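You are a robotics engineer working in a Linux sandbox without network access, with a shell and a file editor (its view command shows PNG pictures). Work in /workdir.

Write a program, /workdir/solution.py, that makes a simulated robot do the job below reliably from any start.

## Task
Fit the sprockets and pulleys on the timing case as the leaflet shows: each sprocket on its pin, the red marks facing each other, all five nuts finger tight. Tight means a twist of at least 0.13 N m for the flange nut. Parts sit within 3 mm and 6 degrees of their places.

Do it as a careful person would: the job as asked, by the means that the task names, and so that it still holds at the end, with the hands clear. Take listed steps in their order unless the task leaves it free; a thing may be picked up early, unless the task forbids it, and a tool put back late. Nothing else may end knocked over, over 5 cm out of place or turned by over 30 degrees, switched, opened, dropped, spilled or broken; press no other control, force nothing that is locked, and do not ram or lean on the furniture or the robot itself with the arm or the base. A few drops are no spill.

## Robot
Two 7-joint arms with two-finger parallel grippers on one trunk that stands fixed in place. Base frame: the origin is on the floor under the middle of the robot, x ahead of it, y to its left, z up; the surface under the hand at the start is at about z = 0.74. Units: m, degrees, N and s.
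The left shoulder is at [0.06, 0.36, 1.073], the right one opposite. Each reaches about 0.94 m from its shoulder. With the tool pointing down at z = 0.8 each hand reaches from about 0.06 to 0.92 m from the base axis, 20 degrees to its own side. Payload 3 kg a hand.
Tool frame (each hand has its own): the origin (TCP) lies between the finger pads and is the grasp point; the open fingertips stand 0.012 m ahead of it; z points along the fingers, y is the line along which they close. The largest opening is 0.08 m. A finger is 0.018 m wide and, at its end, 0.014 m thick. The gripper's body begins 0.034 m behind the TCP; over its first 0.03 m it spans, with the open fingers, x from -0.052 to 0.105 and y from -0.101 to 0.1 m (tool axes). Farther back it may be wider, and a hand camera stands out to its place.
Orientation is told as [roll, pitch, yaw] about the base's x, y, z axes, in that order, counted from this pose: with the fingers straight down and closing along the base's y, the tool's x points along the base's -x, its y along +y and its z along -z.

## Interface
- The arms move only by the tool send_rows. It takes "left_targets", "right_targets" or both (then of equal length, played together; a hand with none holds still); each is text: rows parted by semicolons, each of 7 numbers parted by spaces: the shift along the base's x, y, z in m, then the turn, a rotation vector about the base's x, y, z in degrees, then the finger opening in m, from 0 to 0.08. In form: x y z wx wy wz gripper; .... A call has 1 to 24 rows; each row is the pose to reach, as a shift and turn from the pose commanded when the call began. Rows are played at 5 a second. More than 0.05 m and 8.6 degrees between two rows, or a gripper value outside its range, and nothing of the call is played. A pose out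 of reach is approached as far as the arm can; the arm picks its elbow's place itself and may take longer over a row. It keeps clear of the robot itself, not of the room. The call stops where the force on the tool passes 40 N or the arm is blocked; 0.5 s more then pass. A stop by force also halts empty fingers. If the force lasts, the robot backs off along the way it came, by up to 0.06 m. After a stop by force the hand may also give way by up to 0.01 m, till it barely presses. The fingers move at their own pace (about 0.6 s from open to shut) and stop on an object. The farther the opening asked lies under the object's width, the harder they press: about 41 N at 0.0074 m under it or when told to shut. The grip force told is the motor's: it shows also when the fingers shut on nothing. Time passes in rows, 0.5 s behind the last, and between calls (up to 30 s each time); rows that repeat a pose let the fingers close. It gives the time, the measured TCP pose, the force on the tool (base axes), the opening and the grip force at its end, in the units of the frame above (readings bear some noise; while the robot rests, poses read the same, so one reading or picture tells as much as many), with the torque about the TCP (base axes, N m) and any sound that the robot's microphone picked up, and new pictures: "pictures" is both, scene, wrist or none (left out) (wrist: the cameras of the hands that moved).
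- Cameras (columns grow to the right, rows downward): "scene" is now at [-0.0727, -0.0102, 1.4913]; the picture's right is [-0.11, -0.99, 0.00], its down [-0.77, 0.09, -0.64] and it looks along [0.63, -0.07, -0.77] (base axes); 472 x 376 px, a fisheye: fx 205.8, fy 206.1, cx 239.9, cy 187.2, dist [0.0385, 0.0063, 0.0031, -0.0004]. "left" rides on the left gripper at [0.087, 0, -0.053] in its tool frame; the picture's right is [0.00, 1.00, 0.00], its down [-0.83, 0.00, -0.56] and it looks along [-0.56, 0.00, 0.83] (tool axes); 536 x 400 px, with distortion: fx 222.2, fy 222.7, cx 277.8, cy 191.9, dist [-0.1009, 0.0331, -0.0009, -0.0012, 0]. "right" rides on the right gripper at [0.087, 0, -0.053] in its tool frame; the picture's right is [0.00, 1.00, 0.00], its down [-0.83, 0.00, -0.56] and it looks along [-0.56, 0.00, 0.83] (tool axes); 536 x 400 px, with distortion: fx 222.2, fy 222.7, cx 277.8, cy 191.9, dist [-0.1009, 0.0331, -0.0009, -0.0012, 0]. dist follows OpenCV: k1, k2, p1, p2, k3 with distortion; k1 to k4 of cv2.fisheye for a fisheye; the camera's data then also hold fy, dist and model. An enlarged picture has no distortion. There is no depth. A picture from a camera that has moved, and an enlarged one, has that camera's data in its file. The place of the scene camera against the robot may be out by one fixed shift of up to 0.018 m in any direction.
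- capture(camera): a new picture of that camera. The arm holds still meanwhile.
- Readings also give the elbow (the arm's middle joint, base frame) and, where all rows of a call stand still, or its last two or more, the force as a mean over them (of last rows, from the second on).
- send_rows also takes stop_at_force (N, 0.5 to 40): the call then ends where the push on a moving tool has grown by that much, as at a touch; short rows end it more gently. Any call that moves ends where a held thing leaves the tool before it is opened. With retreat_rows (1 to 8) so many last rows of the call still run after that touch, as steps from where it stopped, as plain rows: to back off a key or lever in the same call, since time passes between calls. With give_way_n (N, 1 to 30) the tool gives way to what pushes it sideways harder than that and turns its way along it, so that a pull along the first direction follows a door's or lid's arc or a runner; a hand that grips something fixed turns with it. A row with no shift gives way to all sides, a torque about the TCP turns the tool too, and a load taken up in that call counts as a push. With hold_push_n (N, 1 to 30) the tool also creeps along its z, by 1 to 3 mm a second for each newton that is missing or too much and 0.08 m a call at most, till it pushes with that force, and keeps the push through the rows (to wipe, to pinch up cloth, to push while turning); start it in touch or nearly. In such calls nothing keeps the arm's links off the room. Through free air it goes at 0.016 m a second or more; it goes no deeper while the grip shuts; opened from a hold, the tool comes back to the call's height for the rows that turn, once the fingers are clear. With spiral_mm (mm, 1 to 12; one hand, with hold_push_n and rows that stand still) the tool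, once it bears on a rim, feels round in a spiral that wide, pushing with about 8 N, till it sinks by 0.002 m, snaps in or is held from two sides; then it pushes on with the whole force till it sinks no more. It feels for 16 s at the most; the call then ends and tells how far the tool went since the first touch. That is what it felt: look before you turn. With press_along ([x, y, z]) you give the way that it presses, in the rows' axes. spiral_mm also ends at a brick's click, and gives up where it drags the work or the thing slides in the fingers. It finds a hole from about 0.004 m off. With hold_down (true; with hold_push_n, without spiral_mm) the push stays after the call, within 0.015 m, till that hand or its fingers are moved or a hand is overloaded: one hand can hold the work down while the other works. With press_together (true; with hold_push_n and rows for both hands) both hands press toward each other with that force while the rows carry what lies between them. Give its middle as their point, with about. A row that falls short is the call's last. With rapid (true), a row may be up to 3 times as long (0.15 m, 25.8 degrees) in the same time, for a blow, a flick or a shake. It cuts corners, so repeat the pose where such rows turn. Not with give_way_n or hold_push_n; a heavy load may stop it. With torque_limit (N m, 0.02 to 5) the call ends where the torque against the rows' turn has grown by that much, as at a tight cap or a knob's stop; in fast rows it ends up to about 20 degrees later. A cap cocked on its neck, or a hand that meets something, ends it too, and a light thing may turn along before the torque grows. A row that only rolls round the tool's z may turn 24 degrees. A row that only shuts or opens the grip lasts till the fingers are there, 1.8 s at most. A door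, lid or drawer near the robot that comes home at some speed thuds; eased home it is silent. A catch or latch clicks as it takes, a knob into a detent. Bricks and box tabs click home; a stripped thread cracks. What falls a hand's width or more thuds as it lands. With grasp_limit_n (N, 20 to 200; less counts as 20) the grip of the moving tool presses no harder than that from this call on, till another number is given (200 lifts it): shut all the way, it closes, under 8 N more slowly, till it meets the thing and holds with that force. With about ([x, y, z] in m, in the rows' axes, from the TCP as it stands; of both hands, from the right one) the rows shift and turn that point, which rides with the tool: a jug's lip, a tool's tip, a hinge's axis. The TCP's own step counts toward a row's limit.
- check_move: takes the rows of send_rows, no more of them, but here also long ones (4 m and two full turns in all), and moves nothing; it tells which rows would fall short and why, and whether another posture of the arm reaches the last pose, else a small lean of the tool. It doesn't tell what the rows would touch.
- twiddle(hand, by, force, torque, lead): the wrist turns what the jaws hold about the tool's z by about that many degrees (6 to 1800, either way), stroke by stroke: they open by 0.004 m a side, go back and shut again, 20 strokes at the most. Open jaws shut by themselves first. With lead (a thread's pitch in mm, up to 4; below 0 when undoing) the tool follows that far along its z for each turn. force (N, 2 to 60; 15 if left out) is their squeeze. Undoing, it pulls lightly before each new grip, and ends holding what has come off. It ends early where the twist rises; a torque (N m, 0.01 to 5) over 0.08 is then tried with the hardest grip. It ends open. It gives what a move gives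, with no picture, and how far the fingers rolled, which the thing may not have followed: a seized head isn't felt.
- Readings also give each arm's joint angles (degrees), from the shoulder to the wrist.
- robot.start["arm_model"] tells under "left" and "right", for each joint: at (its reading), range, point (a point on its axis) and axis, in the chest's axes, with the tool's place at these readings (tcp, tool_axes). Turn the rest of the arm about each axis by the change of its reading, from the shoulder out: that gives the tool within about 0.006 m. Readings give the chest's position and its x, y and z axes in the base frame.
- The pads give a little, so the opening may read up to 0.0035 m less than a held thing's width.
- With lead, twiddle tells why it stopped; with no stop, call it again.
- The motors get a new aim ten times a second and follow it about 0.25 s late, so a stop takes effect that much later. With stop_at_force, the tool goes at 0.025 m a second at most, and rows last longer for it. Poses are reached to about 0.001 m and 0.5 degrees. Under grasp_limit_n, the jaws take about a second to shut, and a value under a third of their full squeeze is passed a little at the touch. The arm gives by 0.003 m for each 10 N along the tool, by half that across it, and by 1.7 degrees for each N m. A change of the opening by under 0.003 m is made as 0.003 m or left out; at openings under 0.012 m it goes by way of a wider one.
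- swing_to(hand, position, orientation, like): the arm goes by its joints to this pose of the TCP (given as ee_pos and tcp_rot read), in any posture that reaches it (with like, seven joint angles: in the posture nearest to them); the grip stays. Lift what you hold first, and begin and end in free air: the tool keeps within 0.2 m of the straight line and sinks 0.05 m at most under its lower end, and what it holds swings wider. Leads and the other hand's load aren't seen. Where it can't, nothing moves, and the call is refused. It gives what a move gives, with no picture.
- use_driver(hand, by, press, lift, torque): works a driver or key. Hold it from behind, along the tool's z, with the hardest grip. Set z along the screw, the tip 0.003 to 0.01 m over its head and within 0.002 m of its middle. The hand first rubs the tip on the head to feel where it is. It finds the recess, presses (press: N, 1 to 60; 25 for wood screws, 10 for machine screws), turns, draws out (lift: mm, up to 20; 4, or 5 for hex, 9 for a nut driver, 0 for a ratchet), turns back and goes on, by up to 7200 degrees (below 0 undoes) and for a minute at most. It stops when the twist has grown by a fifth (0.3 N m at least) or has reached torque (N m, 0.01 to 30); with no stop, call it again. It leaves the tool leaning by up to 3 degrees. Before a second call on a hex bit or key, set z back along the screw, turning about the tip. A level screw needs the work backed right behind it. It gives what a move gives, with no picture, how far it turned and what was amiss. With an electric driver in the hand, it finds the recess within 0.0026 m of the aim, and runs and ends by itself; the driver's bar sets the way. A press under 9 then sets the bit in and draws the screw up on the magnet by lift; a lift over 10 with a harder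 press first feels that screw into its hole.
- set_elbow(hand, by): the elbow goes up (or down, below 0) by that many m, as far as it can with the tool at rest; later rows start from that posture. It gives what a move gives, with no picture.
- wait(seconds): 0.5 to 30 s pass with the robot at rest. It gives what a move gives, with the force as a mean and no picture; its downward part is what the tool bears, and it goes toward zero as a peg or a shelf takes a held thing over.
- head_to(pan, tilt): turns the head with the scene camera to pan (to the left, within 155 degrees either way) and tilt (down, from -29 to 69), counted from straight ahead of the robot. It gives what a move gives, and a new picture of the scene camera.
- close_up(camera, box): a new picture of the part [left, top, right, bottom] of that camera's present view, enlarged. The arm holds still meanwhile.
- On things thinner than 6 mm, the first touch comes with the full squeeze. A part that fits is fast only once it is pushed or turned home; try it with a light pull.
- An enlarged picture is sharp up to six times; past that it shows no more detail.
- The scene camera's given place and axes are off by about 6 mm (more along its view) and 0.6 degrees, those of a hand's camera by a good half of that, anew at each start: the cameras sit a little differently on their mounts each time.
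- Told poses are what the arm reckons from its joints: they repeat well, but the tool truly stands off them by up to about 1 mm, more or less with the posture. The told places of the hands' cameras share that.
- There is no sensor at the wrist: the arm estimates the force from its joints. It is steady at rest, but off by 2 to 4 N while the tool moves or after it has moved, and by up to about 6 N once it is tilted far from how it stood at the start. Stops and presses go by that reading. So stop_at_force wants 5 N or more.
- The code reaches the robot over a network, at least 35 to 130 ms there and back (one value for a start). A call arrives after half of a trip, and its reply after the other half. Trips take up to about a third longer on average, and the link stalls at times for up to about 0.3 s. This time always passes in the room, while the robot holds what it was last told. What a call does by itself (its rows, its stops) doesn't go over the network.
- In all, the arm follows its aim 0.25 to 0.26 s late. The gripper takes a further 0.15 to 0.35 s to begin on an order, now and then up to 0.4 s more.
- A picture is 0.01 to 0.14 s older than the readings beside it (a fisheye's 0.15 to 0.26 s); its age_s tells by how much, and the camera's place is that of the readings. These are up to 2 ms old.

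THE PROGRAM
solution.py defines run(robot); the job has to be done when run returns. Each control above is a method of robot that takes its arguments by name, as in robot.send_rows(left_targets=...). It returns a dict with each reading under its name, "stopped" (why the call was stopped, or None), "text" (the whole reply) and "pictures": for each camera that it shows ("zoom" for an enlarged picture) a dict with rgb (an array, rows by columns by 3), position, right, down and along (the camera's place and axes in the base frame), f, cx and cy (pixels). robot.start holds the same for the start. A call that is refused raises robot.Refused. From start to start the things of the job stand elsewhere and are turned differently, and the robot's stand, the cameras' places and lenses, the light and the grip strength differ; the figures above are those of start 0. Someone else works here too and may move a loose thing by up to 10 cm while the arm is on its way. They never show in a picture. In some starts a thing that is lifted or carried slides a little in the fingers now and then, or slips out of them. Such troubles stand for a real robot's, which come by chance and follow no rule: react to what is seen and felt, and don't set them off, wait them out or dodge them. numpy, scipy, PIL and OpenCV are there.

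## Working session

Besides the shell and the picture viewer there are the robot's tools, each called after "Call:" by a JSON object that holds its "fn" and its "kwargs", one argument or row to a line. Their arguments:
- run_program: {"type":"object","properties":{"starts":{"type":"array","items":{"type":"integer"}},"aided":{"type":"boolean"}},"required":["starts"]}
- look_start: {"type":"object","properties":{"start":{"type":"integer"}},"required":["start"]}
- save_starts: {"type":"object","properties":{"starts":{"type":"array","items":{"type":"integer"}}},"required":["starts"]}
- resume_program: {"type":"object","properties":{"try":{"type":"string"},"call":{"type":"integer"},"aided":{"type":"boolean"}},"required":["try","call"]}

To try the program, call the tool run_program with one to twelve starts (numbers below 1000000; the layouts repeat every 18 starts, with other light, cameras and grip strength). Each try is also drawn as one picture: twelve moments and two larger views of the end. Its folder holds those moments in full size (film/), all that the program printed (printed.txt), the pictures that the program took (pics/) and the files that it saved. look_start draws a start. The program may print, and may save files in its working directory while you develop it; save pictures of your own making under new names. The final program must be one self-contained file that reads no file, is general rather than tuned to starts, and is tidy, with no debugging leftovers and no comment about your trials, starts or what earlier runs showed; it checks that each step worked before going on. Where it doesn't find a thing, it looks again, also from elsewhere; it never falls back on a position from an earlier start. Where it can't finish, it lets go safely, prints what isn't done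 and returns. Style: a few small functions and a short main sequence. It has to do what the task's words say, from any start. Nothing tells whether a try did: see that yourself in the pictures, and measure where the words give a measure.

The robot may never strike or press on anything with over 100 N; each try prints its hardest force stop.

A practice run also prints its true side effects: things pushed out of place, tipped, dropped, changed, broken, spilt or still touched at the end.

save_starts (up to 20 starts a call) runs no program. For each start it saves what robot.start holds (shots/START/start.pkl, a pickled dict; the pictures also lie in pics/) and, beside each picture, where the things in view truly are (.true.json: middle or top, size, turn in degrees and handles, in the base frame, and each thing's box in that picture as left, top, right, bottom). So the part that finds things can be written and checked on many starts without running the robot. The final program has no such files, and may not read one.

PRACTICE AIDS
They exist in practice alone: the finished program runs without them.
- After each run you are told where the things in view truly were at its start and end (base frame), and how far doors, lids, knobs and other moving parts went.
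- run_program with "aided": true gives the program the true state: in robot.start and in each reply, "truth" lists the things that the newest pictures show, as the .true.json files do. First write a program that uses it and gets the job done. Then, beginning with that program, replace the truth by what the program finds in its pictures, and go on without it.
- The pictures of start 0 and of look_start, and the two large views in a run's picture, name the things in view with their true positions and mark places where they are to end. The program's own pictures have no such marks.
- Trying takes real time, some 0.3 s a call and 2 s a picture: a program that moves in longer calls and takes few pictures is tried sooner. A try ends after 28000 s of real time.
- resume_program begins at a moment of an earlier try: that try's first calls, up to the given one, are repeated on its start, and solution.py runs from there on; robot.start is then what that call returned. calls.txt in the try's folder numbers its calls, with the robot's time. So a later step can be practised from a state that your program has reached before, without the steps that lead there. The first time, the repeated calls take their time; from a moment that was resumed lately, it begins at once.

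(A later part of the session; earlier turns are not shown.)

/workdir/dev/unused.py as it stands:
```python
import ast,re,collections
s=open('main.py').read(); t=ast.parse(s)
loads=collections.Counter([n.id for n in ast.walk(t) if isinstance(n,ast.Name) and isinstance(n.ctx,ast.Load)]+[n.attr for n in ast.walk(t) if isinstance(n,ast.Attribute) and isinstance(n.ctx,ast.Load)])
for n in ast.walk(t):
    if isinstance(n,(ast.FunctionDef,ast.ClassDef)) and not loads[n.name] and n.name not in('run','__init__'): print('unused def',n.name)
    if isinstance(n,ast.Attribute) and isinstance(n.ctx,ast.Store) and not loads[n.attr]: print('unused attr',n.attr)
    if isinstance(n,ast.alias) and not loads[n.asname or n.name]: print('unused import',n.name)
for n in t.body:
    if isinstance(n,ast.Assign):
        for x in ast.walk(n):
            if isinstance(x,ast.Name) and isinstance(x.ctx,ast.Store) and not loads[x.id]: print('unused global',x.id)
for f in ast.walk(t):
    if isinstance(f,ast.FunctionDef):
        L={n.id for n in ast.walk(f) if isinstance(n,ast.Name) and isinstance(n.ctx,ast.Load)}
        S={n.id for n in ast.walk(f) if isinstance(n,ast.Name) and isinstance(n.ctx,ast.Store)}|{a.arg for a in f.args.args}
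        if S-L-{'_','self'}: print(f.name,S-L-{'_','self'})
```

Call:
{"fn": "run_program", "kwargs": {
  "starts": [137,101,155,173,191,11],
  "aided": true
}}

```text
start 137: the program ran to its end; ended at 187 s after 79 calls; force stops 0; side effects: none; picture: runs/038_start137/film.png
truly, at the start (base frame, m): drive pin middle [0.658, 0.36, 0.752], turned -158.0 degrees; cam sprocket middle [0.357, 0.281, 0.755], turned -58.0 degrees; sprocket washer middle [0.668, 0.508, 0.756], turned -69.0 degrees; drive pin middle [0.751, 0.254, 0.752], turned 175.0 degrees; cam sprocket middle [0.577, 0.313, 0.755], turned -97.0 degrees; sprocket washer middle [0.687, 0.456, 0.756], turned -69.0 degrees; crank sprocket middle [0.529, -0.063, 0.753], turned 20.0 degrees; belt guide middle [0.715, -0.25, 0.756], turned -102.0 degrees; idler pulley middle [0.62, -0.226, 0.753], turned -111.0 degrees; tensioner pulley middle [0.383, -0.133, 0.753], turned -155.0 degrees; flange nut middle [0.41, -0.029, 0.746], turned -169.0 degrees; flange nut middle [0.546, -0.284, 0.746], turned 89.0 degrees; flange nut middle [0.748, -0.349, 0.746], turned -127.0 degrees; flange nut middle [0.651, -0.145, 0.746], turned 7.0 degrees; flange nut middle [0.908, -0.189, 0.746], turned -133.0 degrees; guide rest middle [0.715, -0.25, 0.747], turned -102.0 degrees
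truly, at the end (base frame, m): drive pin middle [0.658, 0.36, 0.752], turned -158.0 degrees; cam sprocket middle [0.357, 0.281, 0.755], turned -58.0 degrees; sprocket washer middle [0.668, 0.508, 0.756], turned -69.0 degrees; drive pin middle [0.751, 0.254, 0.752], turned 175.0 degrees; cam sprocket middle [0.577, 0.313, 0.755], turned -97.0 degrees; sprocket washer middle [0.687, 0.456, 0.756], turned -69.0 degrees; crank sprocket middle [0.529, -0.063, 0.753], turned 20.0 degrees; belt guide middle [0.715, -0.25, 0.756], turned -102.0 degrees; idler pulley middle [0.62, -0.226, 0.753], turned -111.0 degrees; tensioner pulley middle [0.383, -0.133, 0.753], turned -155.0 degrees; flange nut middle [0.411, -0.028, 0.746], turned -169.0 degrees; flange nut middle [0.546, -0.284, 0.746], turned 89.0 degrees; flange nut middle [0.748, -0.349, 0.746], turned -127.0 degrees; flange nut middle [0.651, -0.145, 0.746], turned 7.0 degrees; flange nut middle [0.394, 0.0, 0.746], turned 149.0 degrees; pin rack middle [0.55, 0.445, 0.748], turned -90.0 degrees
the fingers met something on the way down

start 101: the program ran to its end; ended at 191 s after 88 calls; force stops 0; side effects: none; picture: runs/038_start101/film.png
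truly, at the start (base frame, m): drive pin middle [0.658, 0.36, 0.752], turned -158.0 degrees; cam sprocket middle [0.357, 0.282, 0.755], turned -58.0 degrees; sprocket washer middle [0.668, 0.508, 0.756], turned -69.0 degrees; drive pin middle [0.751, 0.254, 0.752], turned 175.0 degrees; cam sprocket middle [0.577, 0.314, 0.755], turned -97.0 degrees; sprocket washer middle [0.687, 0.456, 0.756], turned -69.0 degrees; crank sprocket middle [0.529, -0.063, 0.753], turned 20.0 degrees; belt guide middle [0.715, -0.25, 0.756], turned -102.0 degrees; idler pulley middle [0.62, -0.226, 0.753], turned -111.0 degrees; tensioner pulley middle [0.383, -0.133, 0.753], turned -155.0 degrees; flange nut middle [0.41, -0.029, 0.746], turned -169.0 degrees; flange nut middle [0.546, -0.284, 0.746], turned 89.0 degrees; flange nut middle [0.748, -0.349, 0.746], turned -127.0 degrees; flange nut middle [0.651, -0.145, 0.746], turned 7.0 degrees; flange nut middle [0.908, -0.189, 0.746], turned -133.0 degrees; guide rest middle [0.715, -0.25, 0.747], turned -102.0 degrees
truly, at the end (base frame, m): drive pin middle [0.658, 0.36, 0.752], turned -158.0 degrees; cam sprocket middle [0.357, 0.282, 0.755], turned -58.0 degrees; sprocket washer middle [0.668, 0.508, 0.756], turned -69.0 degrees; drive pin middle [0.751, 0.254, 0.752], turned 175.0 degrees; cam sprocket middle [0.577, 0.314, 0.755], turned -97.0 degrees; sprocket washer middle [0.687, 0.456, 0.756], turned -69.0 degrees; crank sprocket middle [0.529, -0.063, 0.753], turned 20.0 degrees; belt guide middle [0.715, -0.25, 0.756], turned -102.0 degrees; idler pulley middle [0.62, -0.226, 0.753], turned -111.0 degrees; tensioner pulley middle [0.383, -0.133, 0.753], turned -155.0 degrees; flange nut middle [0.41, -0.029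, 0.746], turned -169.0 degrees; flange nut middle [0.546, -0.284, 0.746], turned 89.0 degrees; flange nut middle [0.748, -0.349, 0.746], turned -127.0 degrees; flange nut middle [0.651, -0.145, 0.746], turned 7.0 degrees; flange nut middle [0.389, 0.001, 0.746], turned 163.0 degrees; pin rack middle [0.55, 0.445, 0.748], turned -90.0 degrees
GOT IT

start 155: the program ran to its end; ended at 193 s after 88 calls; force stops 0; side effects: none; picture: runs/038_start155/film.png
truly, at the start (base frame, m): drive pin middle [0.658, 0.36, 0.752], turned -158.0 degrees; cam sprocket middle [0.357, 0.282, 0.755], turned -58.0 degrees; sprocket washer middle [0.668, 0.508, 0.756], turned -69.0 degrees; drive pin middle [0.751, 0.254, 0.752], turned 175.0 degrees; cam sprocket middle [0.577, 0.314, 0.755], turned -97.0 degrees; sprocket washer middle [0.687, 0.456, 0.756], turned -69.0 degrees; crank sprocket middle [0.529, -0.063, 0.753], turned 20.0 degrees; belt guide middle [0.715, -0.25, 0.756], turned -102.0 degrees; idler pulley middle [0.62, -0.226, 0.753], turned -111.0 degrees; tensioner pulley middle [0.383, -0.133, 0.753], turned -155.0 degrees; flange nut middle [0.41, -0.029, 0.746], turned -169.0 degrees; flange nut middle [0.546, -0.284, 0.746], turned 89.0 degrees; flange nut middle [0.748, -0.349, 0.746], turned -127.0 degrees; flange nut middle [0.651, -0.145, 0.746], turned 7.0 degrees; flange nut middle [0.908, -0.189, 0.746], turned -133.0 degrees; guide rest middle [0.715, -0.25, 0.747], turned -102.0 degrees
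truly, at the end (base frame, m): drive pin middle [0.658, 0.36, 0.752], turned -158.0 degrees; cam sprocket middle [0.357, 0.282, 0.755], turned -58.0 degrees; sprocket washer middle [0.668, 0.508, 0.756], turned -69.0 degrees; drive pin middle [0.751, 0.254, 0.752], turned 175.0 degrees; cam sprocket middle [0.577, 0.314, 0.755], turned -97.0 degrees; sprocket washer middle [0.687, 0.456, 0.756], turned -69.0 degrees; crank sprocket middle [0.529, -0.063, 0.753], turned 20.0 degrees; belt guide middle [0.715, -0.25, 0.756], turned -102.0 degrees; idler pulley middle [0.62, -0.226, 0.753], turned -111.0 degrees; tensioner pulley middle [0.383, -0.133, 0.753], turned -155.0 degrees; flange nut middle [0.41, -0.029, 0.746], turned -169.0 degrees; flange nut middle [0.546, -0.284, 0.746], turned 89.0 degrees; flange nut middle [0.748, -0.349, 0.746], turned -127.0 degrees; flange nut middle [0.651, -0.145, 0.746], turned 7.0 degrees; flange nut middle [0.39, 0.001, 0.746], turned 162.0 degrees; pin rack middle [0.55, 0.445, 0.748], turned -90.0 degrees
GOT IT

start 173: the program ran to its end; ended at 200 s after 92 calls; force stops 0; side effects: none; picture: runs/038_start173/film.png
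truly, at the start (base frame, m): drive pin middle [0.658, 0.36, 0.752], turned -158.0 degrees; cam sprocket middle [0.357, 0.282, 0.755], turned -58.0 degrees; sprocket washer middle [0.668, 0.508, 0.756], turned -69.0 degrees; drive pin middle [0.751, 0.254, 0.752], turned 175.0 degrees; cam sprocket middle [0.577, 0.314, 0.755], turned -97.0 degrees; sprocket washer middle [0.687, 0.456, 0.756], turned -69.0 degrees; crank sprocket middle [0.529, -0.063, 0.753], turned 20.0 degrees; belt guide middle [0.715, -0.25, 0.756], turned -102.0 degrees; idler pulley middle [0.62, -0.226, 0.753], turned -111.0 degrees; tensioner pulley middle [0.383, -0.133, 0.753], turned -155.0 degrees; flange nut middle [0.41, -0.029, 0.746], turned -169.0 degrees; flange nut middle [0.546, -0.284, 0.746], turned 89.0 degrees; flange nut middle [0.748, -0.349, 0.746], turned -127.0 degrees; flange nut middle [0.651, -0.145, 0.746], turned 7.0 degrees; flange nut middle [0.908, -0.189, 0.746], turned -133.0 degrees; guide rest middle [0.715, -0.25, 0.747], turned -102.0 degrees
truly, at the end (base frame, m): drive pin middle [0.658, 0.36, 0.752], turned -158.0 degrees; cam sprocket middle [0.357, 0.282, 0.755], turned -58.0 degrees; sprocket washer middle [0.668, 0.508, 0.756], turned -69.0 degrees; drive pin middle [0.751, 0.254, 0.752], turned 175.0 degrees; cam sprocket middle [0.577, 0.314, 0.755], turned -97.0 degrees; sprocket washer middle [0.687, 0.456, 0.756], turned -69.0 degrees; crank sprocket middle [0.529, -0.063, 0.753], turned 20.0 degrees; belt guide middle [0.715, -0.25, 0.756], turned -102.0 degrees; idler pulley middle [0.62, -0.226, 0.753], turned -111.0 degrees; tensioner pulley middle [0.383, -0.133, 0.753], turned -155.0 degrees; flange nut middle [0.412, -0.031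, 0.746], turned -169.0 degrees; flange nut middle [0.546, -0.284, 0.746], turned 89.0 degrees; flange nut middle [0.748, -0.349, 0.746], turned -127.0 degrees; flange nut middle [0.651, -0.145, 0.746], turned 7.0 degrees; flange nut middle [0.39, 0.001, 0.746], turned 138.0 degrees; pin rack middle [0.55, 0.445, 0.748], turned -90.0 degrees
GOT IT

start 191: the program ran to its end; ended at 188 s after 87 calls; force stops 0; side effects: none; picture: runs/038_start191/film.png
truly, at the start (base frame, m): drive pin middle [0.658, 0.36, 0.752], turned -158.0 degrees; cam sprocket middle [0.357, 0.281, 0.755], turned -58.0 degrees; sprocket washer middle [0.668, 0.508, 0.756], turned -69.0 degrees; drive pin middle [0.751, 0.254, 0.752], turned 175.0 degrees; cam sprocket middle [0.577, 0.313, 0.755], turned -97.0 degrees; sprocket washer middle [0.687, 0.456, 0.756], turned -69.0 degrees; crank sprocket middle [0.529, -0.063, 0.753], turned 20.0 degrees; belt guide middle [0.715, -0.25, 0.756], turned -102.0 degrees; idler pulley middle [0.62, -0.226, 0.753], turned -111.0 degrees; tensioner pulley middle [0.383, -0.133, 0.753], turned -155.0 degrees; flange nut middle [0.41, -0.029, 0.746], turned -169.0 degrees; flange nut middle [0.546, -0.284, 0.746], turned 89.0 degrees; flange nut middle [0.748, -0.349, 0.746], turned -127.0 degrees; flange nut middle [0.651, -0.145, 0.746], turned 7.0 degrees; flange nut middle [0.908, -0.189, 0.746], turned -133.0 degrees; pin rack middle [0.55, 0.445, 0.748], turned -90.0 degrees
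truly, at the end (base frame, m): drive pin middle [0.658, 0.36, 0.752], turned -158.0 degrees; cam sprocket middle [0.357, 0.281, 0.755], turned -58.0 degrees; sprocket washer middle [0.668, 0.508, 0.756], turned -69.0 degrees; drive pin middle [0.751, 0.254, 0.752], turned 175.0 degrees; cam sprocket middle [0.577, 0.313, 0.755], turned -97.0 degrees; sprocket washer middle [0.687, 0.456, 0.756], turned -69.0 degrees; crank sprocket middle [0.529, -0.063, 0.753], turned 20.0 degrees; belt guide middle [0.715, -0.25, 0.756], turned -102.0 degrees; idler pulley middle [0.62, -0.226, 0.753], turned -111.0 degrees; tensioner pulley middle [0.383, -0.133, 0.753], turned -155.0 degrees; flange nut middle [0.41, -0.029, 0.746], turned -169.0 degrees; flange nut middle [0.546, -0.284, 0.746], turned 89.0 degrees; flange nut middle [0.748, -0.349, 0.746], turned -127.0 degrees; flange nut middle [0.651, -0.145, 0.746], turned 7.0 degrees; flange nut middle [0.389, 0.0, 0.746], turned 164.0 degrees; pin rack middle [0.55, 0.445, 0.748], turned -90.0 degrees
GOT IT

start 11: the program ran to its end; ended at 196 s after 89 calls; force stops 0; side effects: none; picture: runs/038_start11/film.png
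truly, at the start (base frame, m): drive pin middle [0.658, 0.36, 0.752], turned -158.0 degrees; cam sprocket middle [0.357, 0.281, 0.755], turned -58.0 degrees; sprocket washer middle [0.668, 0.508, 0.756], turned -69.0 degrees; drive pin middle [0.751, 0.254, 0.752], turned 175.0 degrees; cam sprocket middle [0.577, 0.313, 0.755], turned -97.0 degrees; sprocket washer middle [0.687, 0.456, 0.756], turned -69.0 degrees; crank sprocket middle [0.529, -0.063, 0.753], turned 20.0 degrees; belt guide middle [0.715, -0.25, 0.756], turned -102.0 degrees; idler pulley middle [0.62, -0.226, 0.753], turned -111.0 degrees; tensioner pulley middle [0.383, -0.133, 0.753], turned -155.0 degrees; flange nut middle [0.41, -0.029, 0.746], turned -169.0 degrees; flange nut middle [0.546, -0.284, 0.746], turned 89.0 degrees; flange nut middle [0.748, -0.349, 0.746], turned -127.0 degrees; flange nut middle [0.651, -0.145, 0.746], turned 7.0 degrees; flange nut middle [0.908, -0.189, 0.746], turned -133.0 degrees; guide rest middle [0.715, -0.25, 0.747], turned -102.0 degrees
truly, at the end (base frame, m): drive pin middle [0.658, 0.36, 0.752], turned -158.0 degrees; cam sprocket middle [0.357, 0.281, 0.755], turned -58.0 degrees; sprocket washer middle [0.668, 0.508, 0.756], turned -69.0 degrees; drive pin middle [0.751, 0.254, 0.752], turned 175.0 degrees; cam sprocket middle [0.577, 0.313, 0.755], turned -97.0 degrees; sprocket washer middle [0.687, 0.456, 0.756], turned -69.0 degrees; crank sprocket middle [0.529, -0.063, 0.753], turned 20.0 degrees; belt guide middle [0.715, -0.25, 0.756], turned -102.0 degrees; idler pulley middle [0.62, -0.226, 0.753], turned -111.0 degrees; tensioner pulley middle [0.383, -0.133, 0.753], turned -155.0 degrees; flange nut middle [0.41, -0.029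, 0.746], turned -169.0 degrees; flange nut middle [0.546, -0.284, 0.746], turned 89.0 degrees; flange nut middle [0.748, -0.349, 0.746], turned -127.0 degrees; flange nut middle [0.651, -0.145, 0.746], turned 7.0 degrees; flange nut middle [0.389, -0.001, 0.746], turned 138.0 degrees; pin rack middle [0.55, 0.445, 0.748], turned -90.0 degrees
GOT IT
```

```bash
cd /workdir; for s in 137 101 155 173 191 11; do grep -v truth runs/038_start$s/log.txt | grep -A8 -m1 CHOOSE | cut -c23-200 | sed -n '1p;3,8p'; grep -c "out of reach" runs/038_start$s/log.txt; done;  grep -B1 swin runs/038_start11/log.txt | cut -c1-200
```

```text
OOSE flange nut->tensioner lie 0 [ 908.56 -190.34  740.27   46.03    0.  ] right (17, 9) take [ -7.21  28.    19.48  20.   -34.  ] put [ -7.21  19.48 -34.  ] goal [390.     0.   
   send r 6 [ 880.  -185.2  773.1] [-0.1, -33.8, 65.8] F [0.0, -1.1, -1.6] T 0.04 g79.9 J-5,78,28,49,6,41,-72   
   send r 5 [ 879.5 -185.9  759.6] [-0.1, -33.8, 65.8] F [-0.1, -1.3, -0.9] T 0.16 g79.9 J-5,80,27,46,6,42,-73 {'stop_at_force': 10}  
   send r 2 [ 879.6 -185.9  759.6] [-0.1, -33.8, 65.8] F [-0.1, -1.3, -0.9] T 0.15 g15.9 J-5,80,27,46,6,42,-73   
   send r 6 [ 879.7 -186.5  865. ] [0.0, -33.8, 65.8] F [-0.3, -1.0, -2.4] T 0.05 g15.9 J-8,66,28,58,7,44,-69   
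   send r 7 [ 599.2 -186.6  864.9] [-0.2, -0.1, 65.5] F [-0.2, -0.8, -1.4] T 0.12 g15.9 J4,22,14,124,-9,35,-41   
   send r 9 [382.8   0.6 865.2] [0.2, 0.1, 0.0] F [-0.3, -1.1, -1.7] T -0.03 g15.9 J33,11,15,141,-5,29,52   
0
OOSE flange nut->tensioner lie 0 [ 907.65 -187.54  739.     47.7     0.  ] right (17, 9) take [ -7.21  28.    19.48  15.   -34.  ] put [ -7.21  19.48 -34.  ] goal [390.     0.   
   send r 6 [ 879.1 -181.5  772.5] [0.1, -34.0, 62.9] F [0.1, -0.3, 1.2] T -0.02 g80.0 J-5,77,27,52,7,38,-70   
   send r 4 [ 879.  -181.5  772.4] [0.1, -34.0, 62.9] F [0.1, -0.3, 1.2] T -0.02 g80.0 J-5,77,27,52,7,38,-70   
   send r 4 [ 879.7 -181.4  771.9] [0.1, -34.0, 62.9] F [0.3, 0.0, 1.2] T 0.07 g80.0 J-5,77,27,51,7,38,-70   
   send r 5 [ 879.8 -180.6  758.6] [0.1, -34.0, 62.9] F [1.0, -0.6, 1.7] T 0.11 g80.0 J-4,79,27,48,7,38,-70 {'stop_at_force': 10}  
   send r 2 [ 879.9 -180.7  759.1] [0.0, -34.0, 62.9] F [1.1, -0.6, 2.9] T 0.04 g16.0 J-4,79,27,48,7,38,-70   
   send r 6 [ 879.8 -180.5  864.4] [0.1, -34.0, 62.9] F [0.7, -0.6, 0.1] T 0.0 g16.0 J-7,65,28,60,7,41,-66   
0
OOSE flange nut->tensioner lie 0 [ 907.55 -186.88  739.55   46.15    0.  ] right (17, 9) take [ -7.21  28.    19.48  20.   -34.  ] put [ -7.21  19.48 -34.  ] goal [390.     0.   
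   send r 6 [ 879.  -183.1  773.4] [-0.1, -33.7, 66.4] F [-0.2, -0.1, 0.8] T 0.17 g79.9 J-5,78,27,48,7,42,-73   
   send r 4 [ 879.1 -182.   772.4] [-0.1, -33.7, 66.4] F [-0.1, -0.9, 0.8] T 0.07 g79.9 J-5,78,27,48,7,42,-73   
   send r 5 [ 879.1 -182.4  759.6] [-0.1, -33.7, 66.4] F [0.3, -0.1, 2.4] T 0.24 g79.9 J-4,80,27,46,7,42,-73 {'stop_at_force': 10}  
   send r 2 [ 879.1 -182.5  759.1] [-0.2, -33.7, 66.4] F [0.5, -0.5, 2.4] T 0.19 g16.0 J-4,80,27,45,7,42,-73   
   send r 6 [ 879.1 -182.6  865.1] [-0.1, -33.6, 66.4] F [0.6, -1.4, -0.1] T 0.12 g16.0 J-7,66,28,58,7,44,-70   
   send r 7 [ 599.9 -182.8  865.4] [0.1, 0.0, 66.5] F [0.5, 0.3, -0.3] T -0.04 g16.0 J4,22,14,123,-9,36,-42   
0
OOSE flange nut->tensioner lie 0 [ 906.98 -189.27  739.62   48.78    0.  ] right (17, 9) take [ -7.21  28.    19.48  12.5  -34.  ] put [ -7.21  19.48 -34.  ] goal [390.     0.   
   send r 6 [ 879.6 -182.6  772.4] [-0.1, -33.7, 61.4] F [-0.7, -0.3, -2.1] T -0.09 g80.0 J-5,76,27,52,6,36,-68   
   send r 4 [ 879.6 -182.6  772.4] [-0.1, -33.7, 61.4] F [-0.6, -0.3, -2.1] T -0.07 g80.0 J-5,76,27,52,6,37,-68   
   send r 4 [ 878.9 -181.5  772.6] [-0.1, -33.7, 61.4] F [-0.7, -1.5, -1.1] T -0.03 g80.0 J-5,76,27,53,6,36,-68   
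   send r 5 [ 879.1 -182.   759.4] [-0.1, -33.7, 61.4] F [-2.1, -3.3, -0.7] T -0.04 g80.0 J-5,78,27,51,6,36,-68 {'stop_at_force': 10}  
   send r 2 [ 879.1 -182.   759.5] [-0.1, -33.7, 61.4] F [-2.3, -3.3, -0.2] T -0.03 g16.0 J-5,78,27,51,6,36,-68   
   send r 6 [ 879.5 -182.6  865.1] [-0.2, -33.2, 61.4] F [-1.3, -2.1, -1.1] T -0.12 g16.0 J-7,64,27,61,6,39,-64   
0
OOSE flange nut->tensioner lie 0 [ 906.95 -189.36  739.66   45.15    0.  ] right (17, 9) take [ -7.21  28.    19.48  20.   -34.  ] put [ -7.21  19.48 -34.  ] goal [390.     0.   
   send r 6 [ 878.7 -184.1  771.9] [0.0, -33.7, 64.9] F [0.0, -1.3, 0.6] T 0.12 g80.0 J-5,77,27,50,7,40,-72   
   send r 5 [ 879.  -184.   758.8] [0.0, -33.7, 64.9] F [0.3, -1.5, -0.2] T 0.17 g80.0 J-4,80,27,47,7,40,-72 {'stop_at_force': 10}  
   send r 2 [ 879.1 -184.   759. ] [0.0, -33.7, 64.9] F [0.3, -1.6, -0.1] T 0.16 g16.2 J-4,80,27,47,7,40,-72   
   send r 6 [ 879.4 -183.5  864.7] [0.0, -33.6, 64.9] F [0.6, -0.9, -1.6] T 0.04 g16.2 J-7,66,28,58,7,43,-68   
   send r 7 [ 599.6 -183.5  864.4] [0.1, 0.1, 65.0] F [1.1, 0.7, 0.0] T -0.1 g16.2 J4,22,14,123,-9,36,-41   
   send r 9 [382.5  -0.1 864.7] [-0.2, 0.3, 0.0] F [2.8, -0.3, -0.5] T -0.07 g16.2 J33,11,14,141,-5,29,52   
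0
OOSE flange nut->tensioner lie 0 [ 908.9  -188.97  739.57   46.54    0.  ] right (17, 9) take [ -7.21  28.    19.48  20.   -34.  ] put [ -7.21  19.48 -34.  ] goal [390.     0.   
   send r 6 [ 880.9 -184.3  772.4] [0.2, -33.9, 66.3] F [1.1, 0.9, 1.0] T -0.07 g80.0 J-4,79,27,46,8,43,-73   
   send r 4 [ 880.9 -184.3  772.5] [0.2, -33.9, 66.3] F [1.1, 1.0, 1.0] T -0.08 g80.0 J-4,79,27,46,8,43,-73   
   send r 4 [ 879.6 -184.4  772.5] [0.2, -33.9, 66.3] F [0.8, 1.3, 1.0] T -0.17 g80.0 J-5,78,27,47,8,42,-73   
   send r 5 [ 880.6 -184.3  759.1] [0.2, -33.9, 66.3] F [0.4, 0.9, 2.3] T -0.15 g80.0 J-4,81,27,44,7,43,-74 {'stop_at_force': 10}  
   send r 2 [ 880.6 -184.3  759.3] [0.2, -33.9, 66.3] F [0.5, 0.9, 2.7] T -0.16 g16.0 J-4,81,27,44,7,43,-74   
   send r 6 [ 881.  -184.3  865.2] [0.2, -33.9, 66.3] F [-0.4, 0.0, 0.3] T -0.13 g16.0 J-7,67,27,56,8,45,-70   
0
    4.9     3 c3         send r 10 [ 349.4 -539.1 1090.1] [0.2, -0.1, 0.1] F [-0.1, 1.9, 0.9] T 0.02 g80.0 J-7,-42,-22,151,-15,69,-18   
    6.4     4 c4         swin r 1 [ 350.2 -539.5 1089.4] [0.0, 0.0, 0.1] F [-1.9, 0.3, 1.0] T 0.13 g80.0 J-33,-39,1,152,1,67,-32 {'hand': 'right', 'position': [np.float64(0.35), np.float64(-0.53984999
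--
   16.4    14 c13        send l 3 [ 349.3  539.7 1090.1] [-0.1, -0.2, -0.1] F [0.0, -2.0, -1.3] T 0.03 g80.0 J-16,-40,-14,152,-9,68,-24   
   17.6    15 c14        swin l 1 [ 350.   540.1 1090.2] [0.1, -0.1, 0.0] F [-0.6, -0.4, -1.2] T -0.07 g80.0 J-33,-39,1,152,1,67,-32 {'hand': 'left', 'position': [np.float64(0.35), np.float64(0.54015)
--
   54.9    49 c35        send r 19 [ 349.8 -539.8 1090.8] [-0.1, 0.0, -0.1] F [0.1, 0.1, 0.1] T 0.08 g80.0 J-148,65,131,148,-44,87,9   
   60.7    53 c36        swin r 1 [ 349.7 -540.2 1090.1] [0.0, -0.1, 0.2] F [-0.1, 0.0, -0.2] T 0.0 g80.0 J-33,-39,1,152,1,67,-33 {'hand': 'right', 'position': [np.float64(0.35), np.float64(-0.5398499
--
  105.2   143 c49        send l 17 [ 349.2  540.7 1089.6] [-0.2, -0.2, 0.0] F [-0.5, -1.6, -0.4] T 0.07 g80.0 J-69,-46,32,151,24,72,-53   
  107.0   146 c50        swin l 1 [ 350.3  540.1 1090.1] [0.0, -0.2, 0.0] F [0.5, -0.6, -1.7] T 0.1 g80.0 J-33,-39,1,152,1,67,-32 {'hand': 'left', 'position': [np.float64(0.35), np.float64(0.54015), n
--
  151.7   195 c68        send r 15 [ 349.3 -539.5 1090.6] [0.1, -0.4, 0.0] F [0.5, 0.8, 1.5] T -0.04 g23.0 J108,47,-146,151,26,73,-55   
  157.2   199 c69        swin r 1 [ 350.4 -540.  1090.1] [0.2, -0.1, -0.2] F [1.0, 1.1, 1.2] T 0.01 g23.0 J-33,-38,1,152,1,67,-32 {'hand': 'right', 'position': [np.float64(0.35), np.float64(-0.5398499
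```

```bash
cd /workdir; python dev/unused.py; awk 'length>120' dev/main.py | wc -l; wc -l dev/main.py; ls dev; ls | head -80
```

```text
0
1272 dev/main.py
base0.py
base1.py
build.sh
cal.py
col.py
det.py
det2.py
det3.py
drop.py
dropcam.py
e1.py
ed.py
err.py
exp.py
exp2.py
exp3.py
fp.py
home.py
hooks.py
jj.py
leaf.py
limit.py
m1.py
m2.py
m3.py
m4.py
m5.py
main.py
main_v1.py
main_v2.py
main_v3.py
main_v4.py
main_v5.py
main_v6.py
margin.py
margin2.py
metro.py
mkresume.py
mont.py
mos.py
off1.py
off2.py
off3.py
off4.py
off5.py
ov.py
pm.py
r1.py
r2.py
r3.py
r4.py
r5.py
r6.py
r7.py
redo.py
replay.py
resume.py
seats.py
short.py
short0.py
st.py
story.py
surv.py
t1.py
t2.py
t3.py
t4.py
t5.py
t6.py
tr.sh
truth.py
tw.py
tw2.py
twoview.py
unused.py
upto2.py
vis.py
__pycache__
dev
pics
runs
shots
solution.py
start0Traceback (most recent call last):
  File "/workdir/dev/unused.py", line 2, in <module>
    s=open('main.py').read(); t=ast.parse(s)
      ~~~~^^^^^^^^^^^
FileNotFoundError: [Errno 2] No such file or directory: 'main.py'
```

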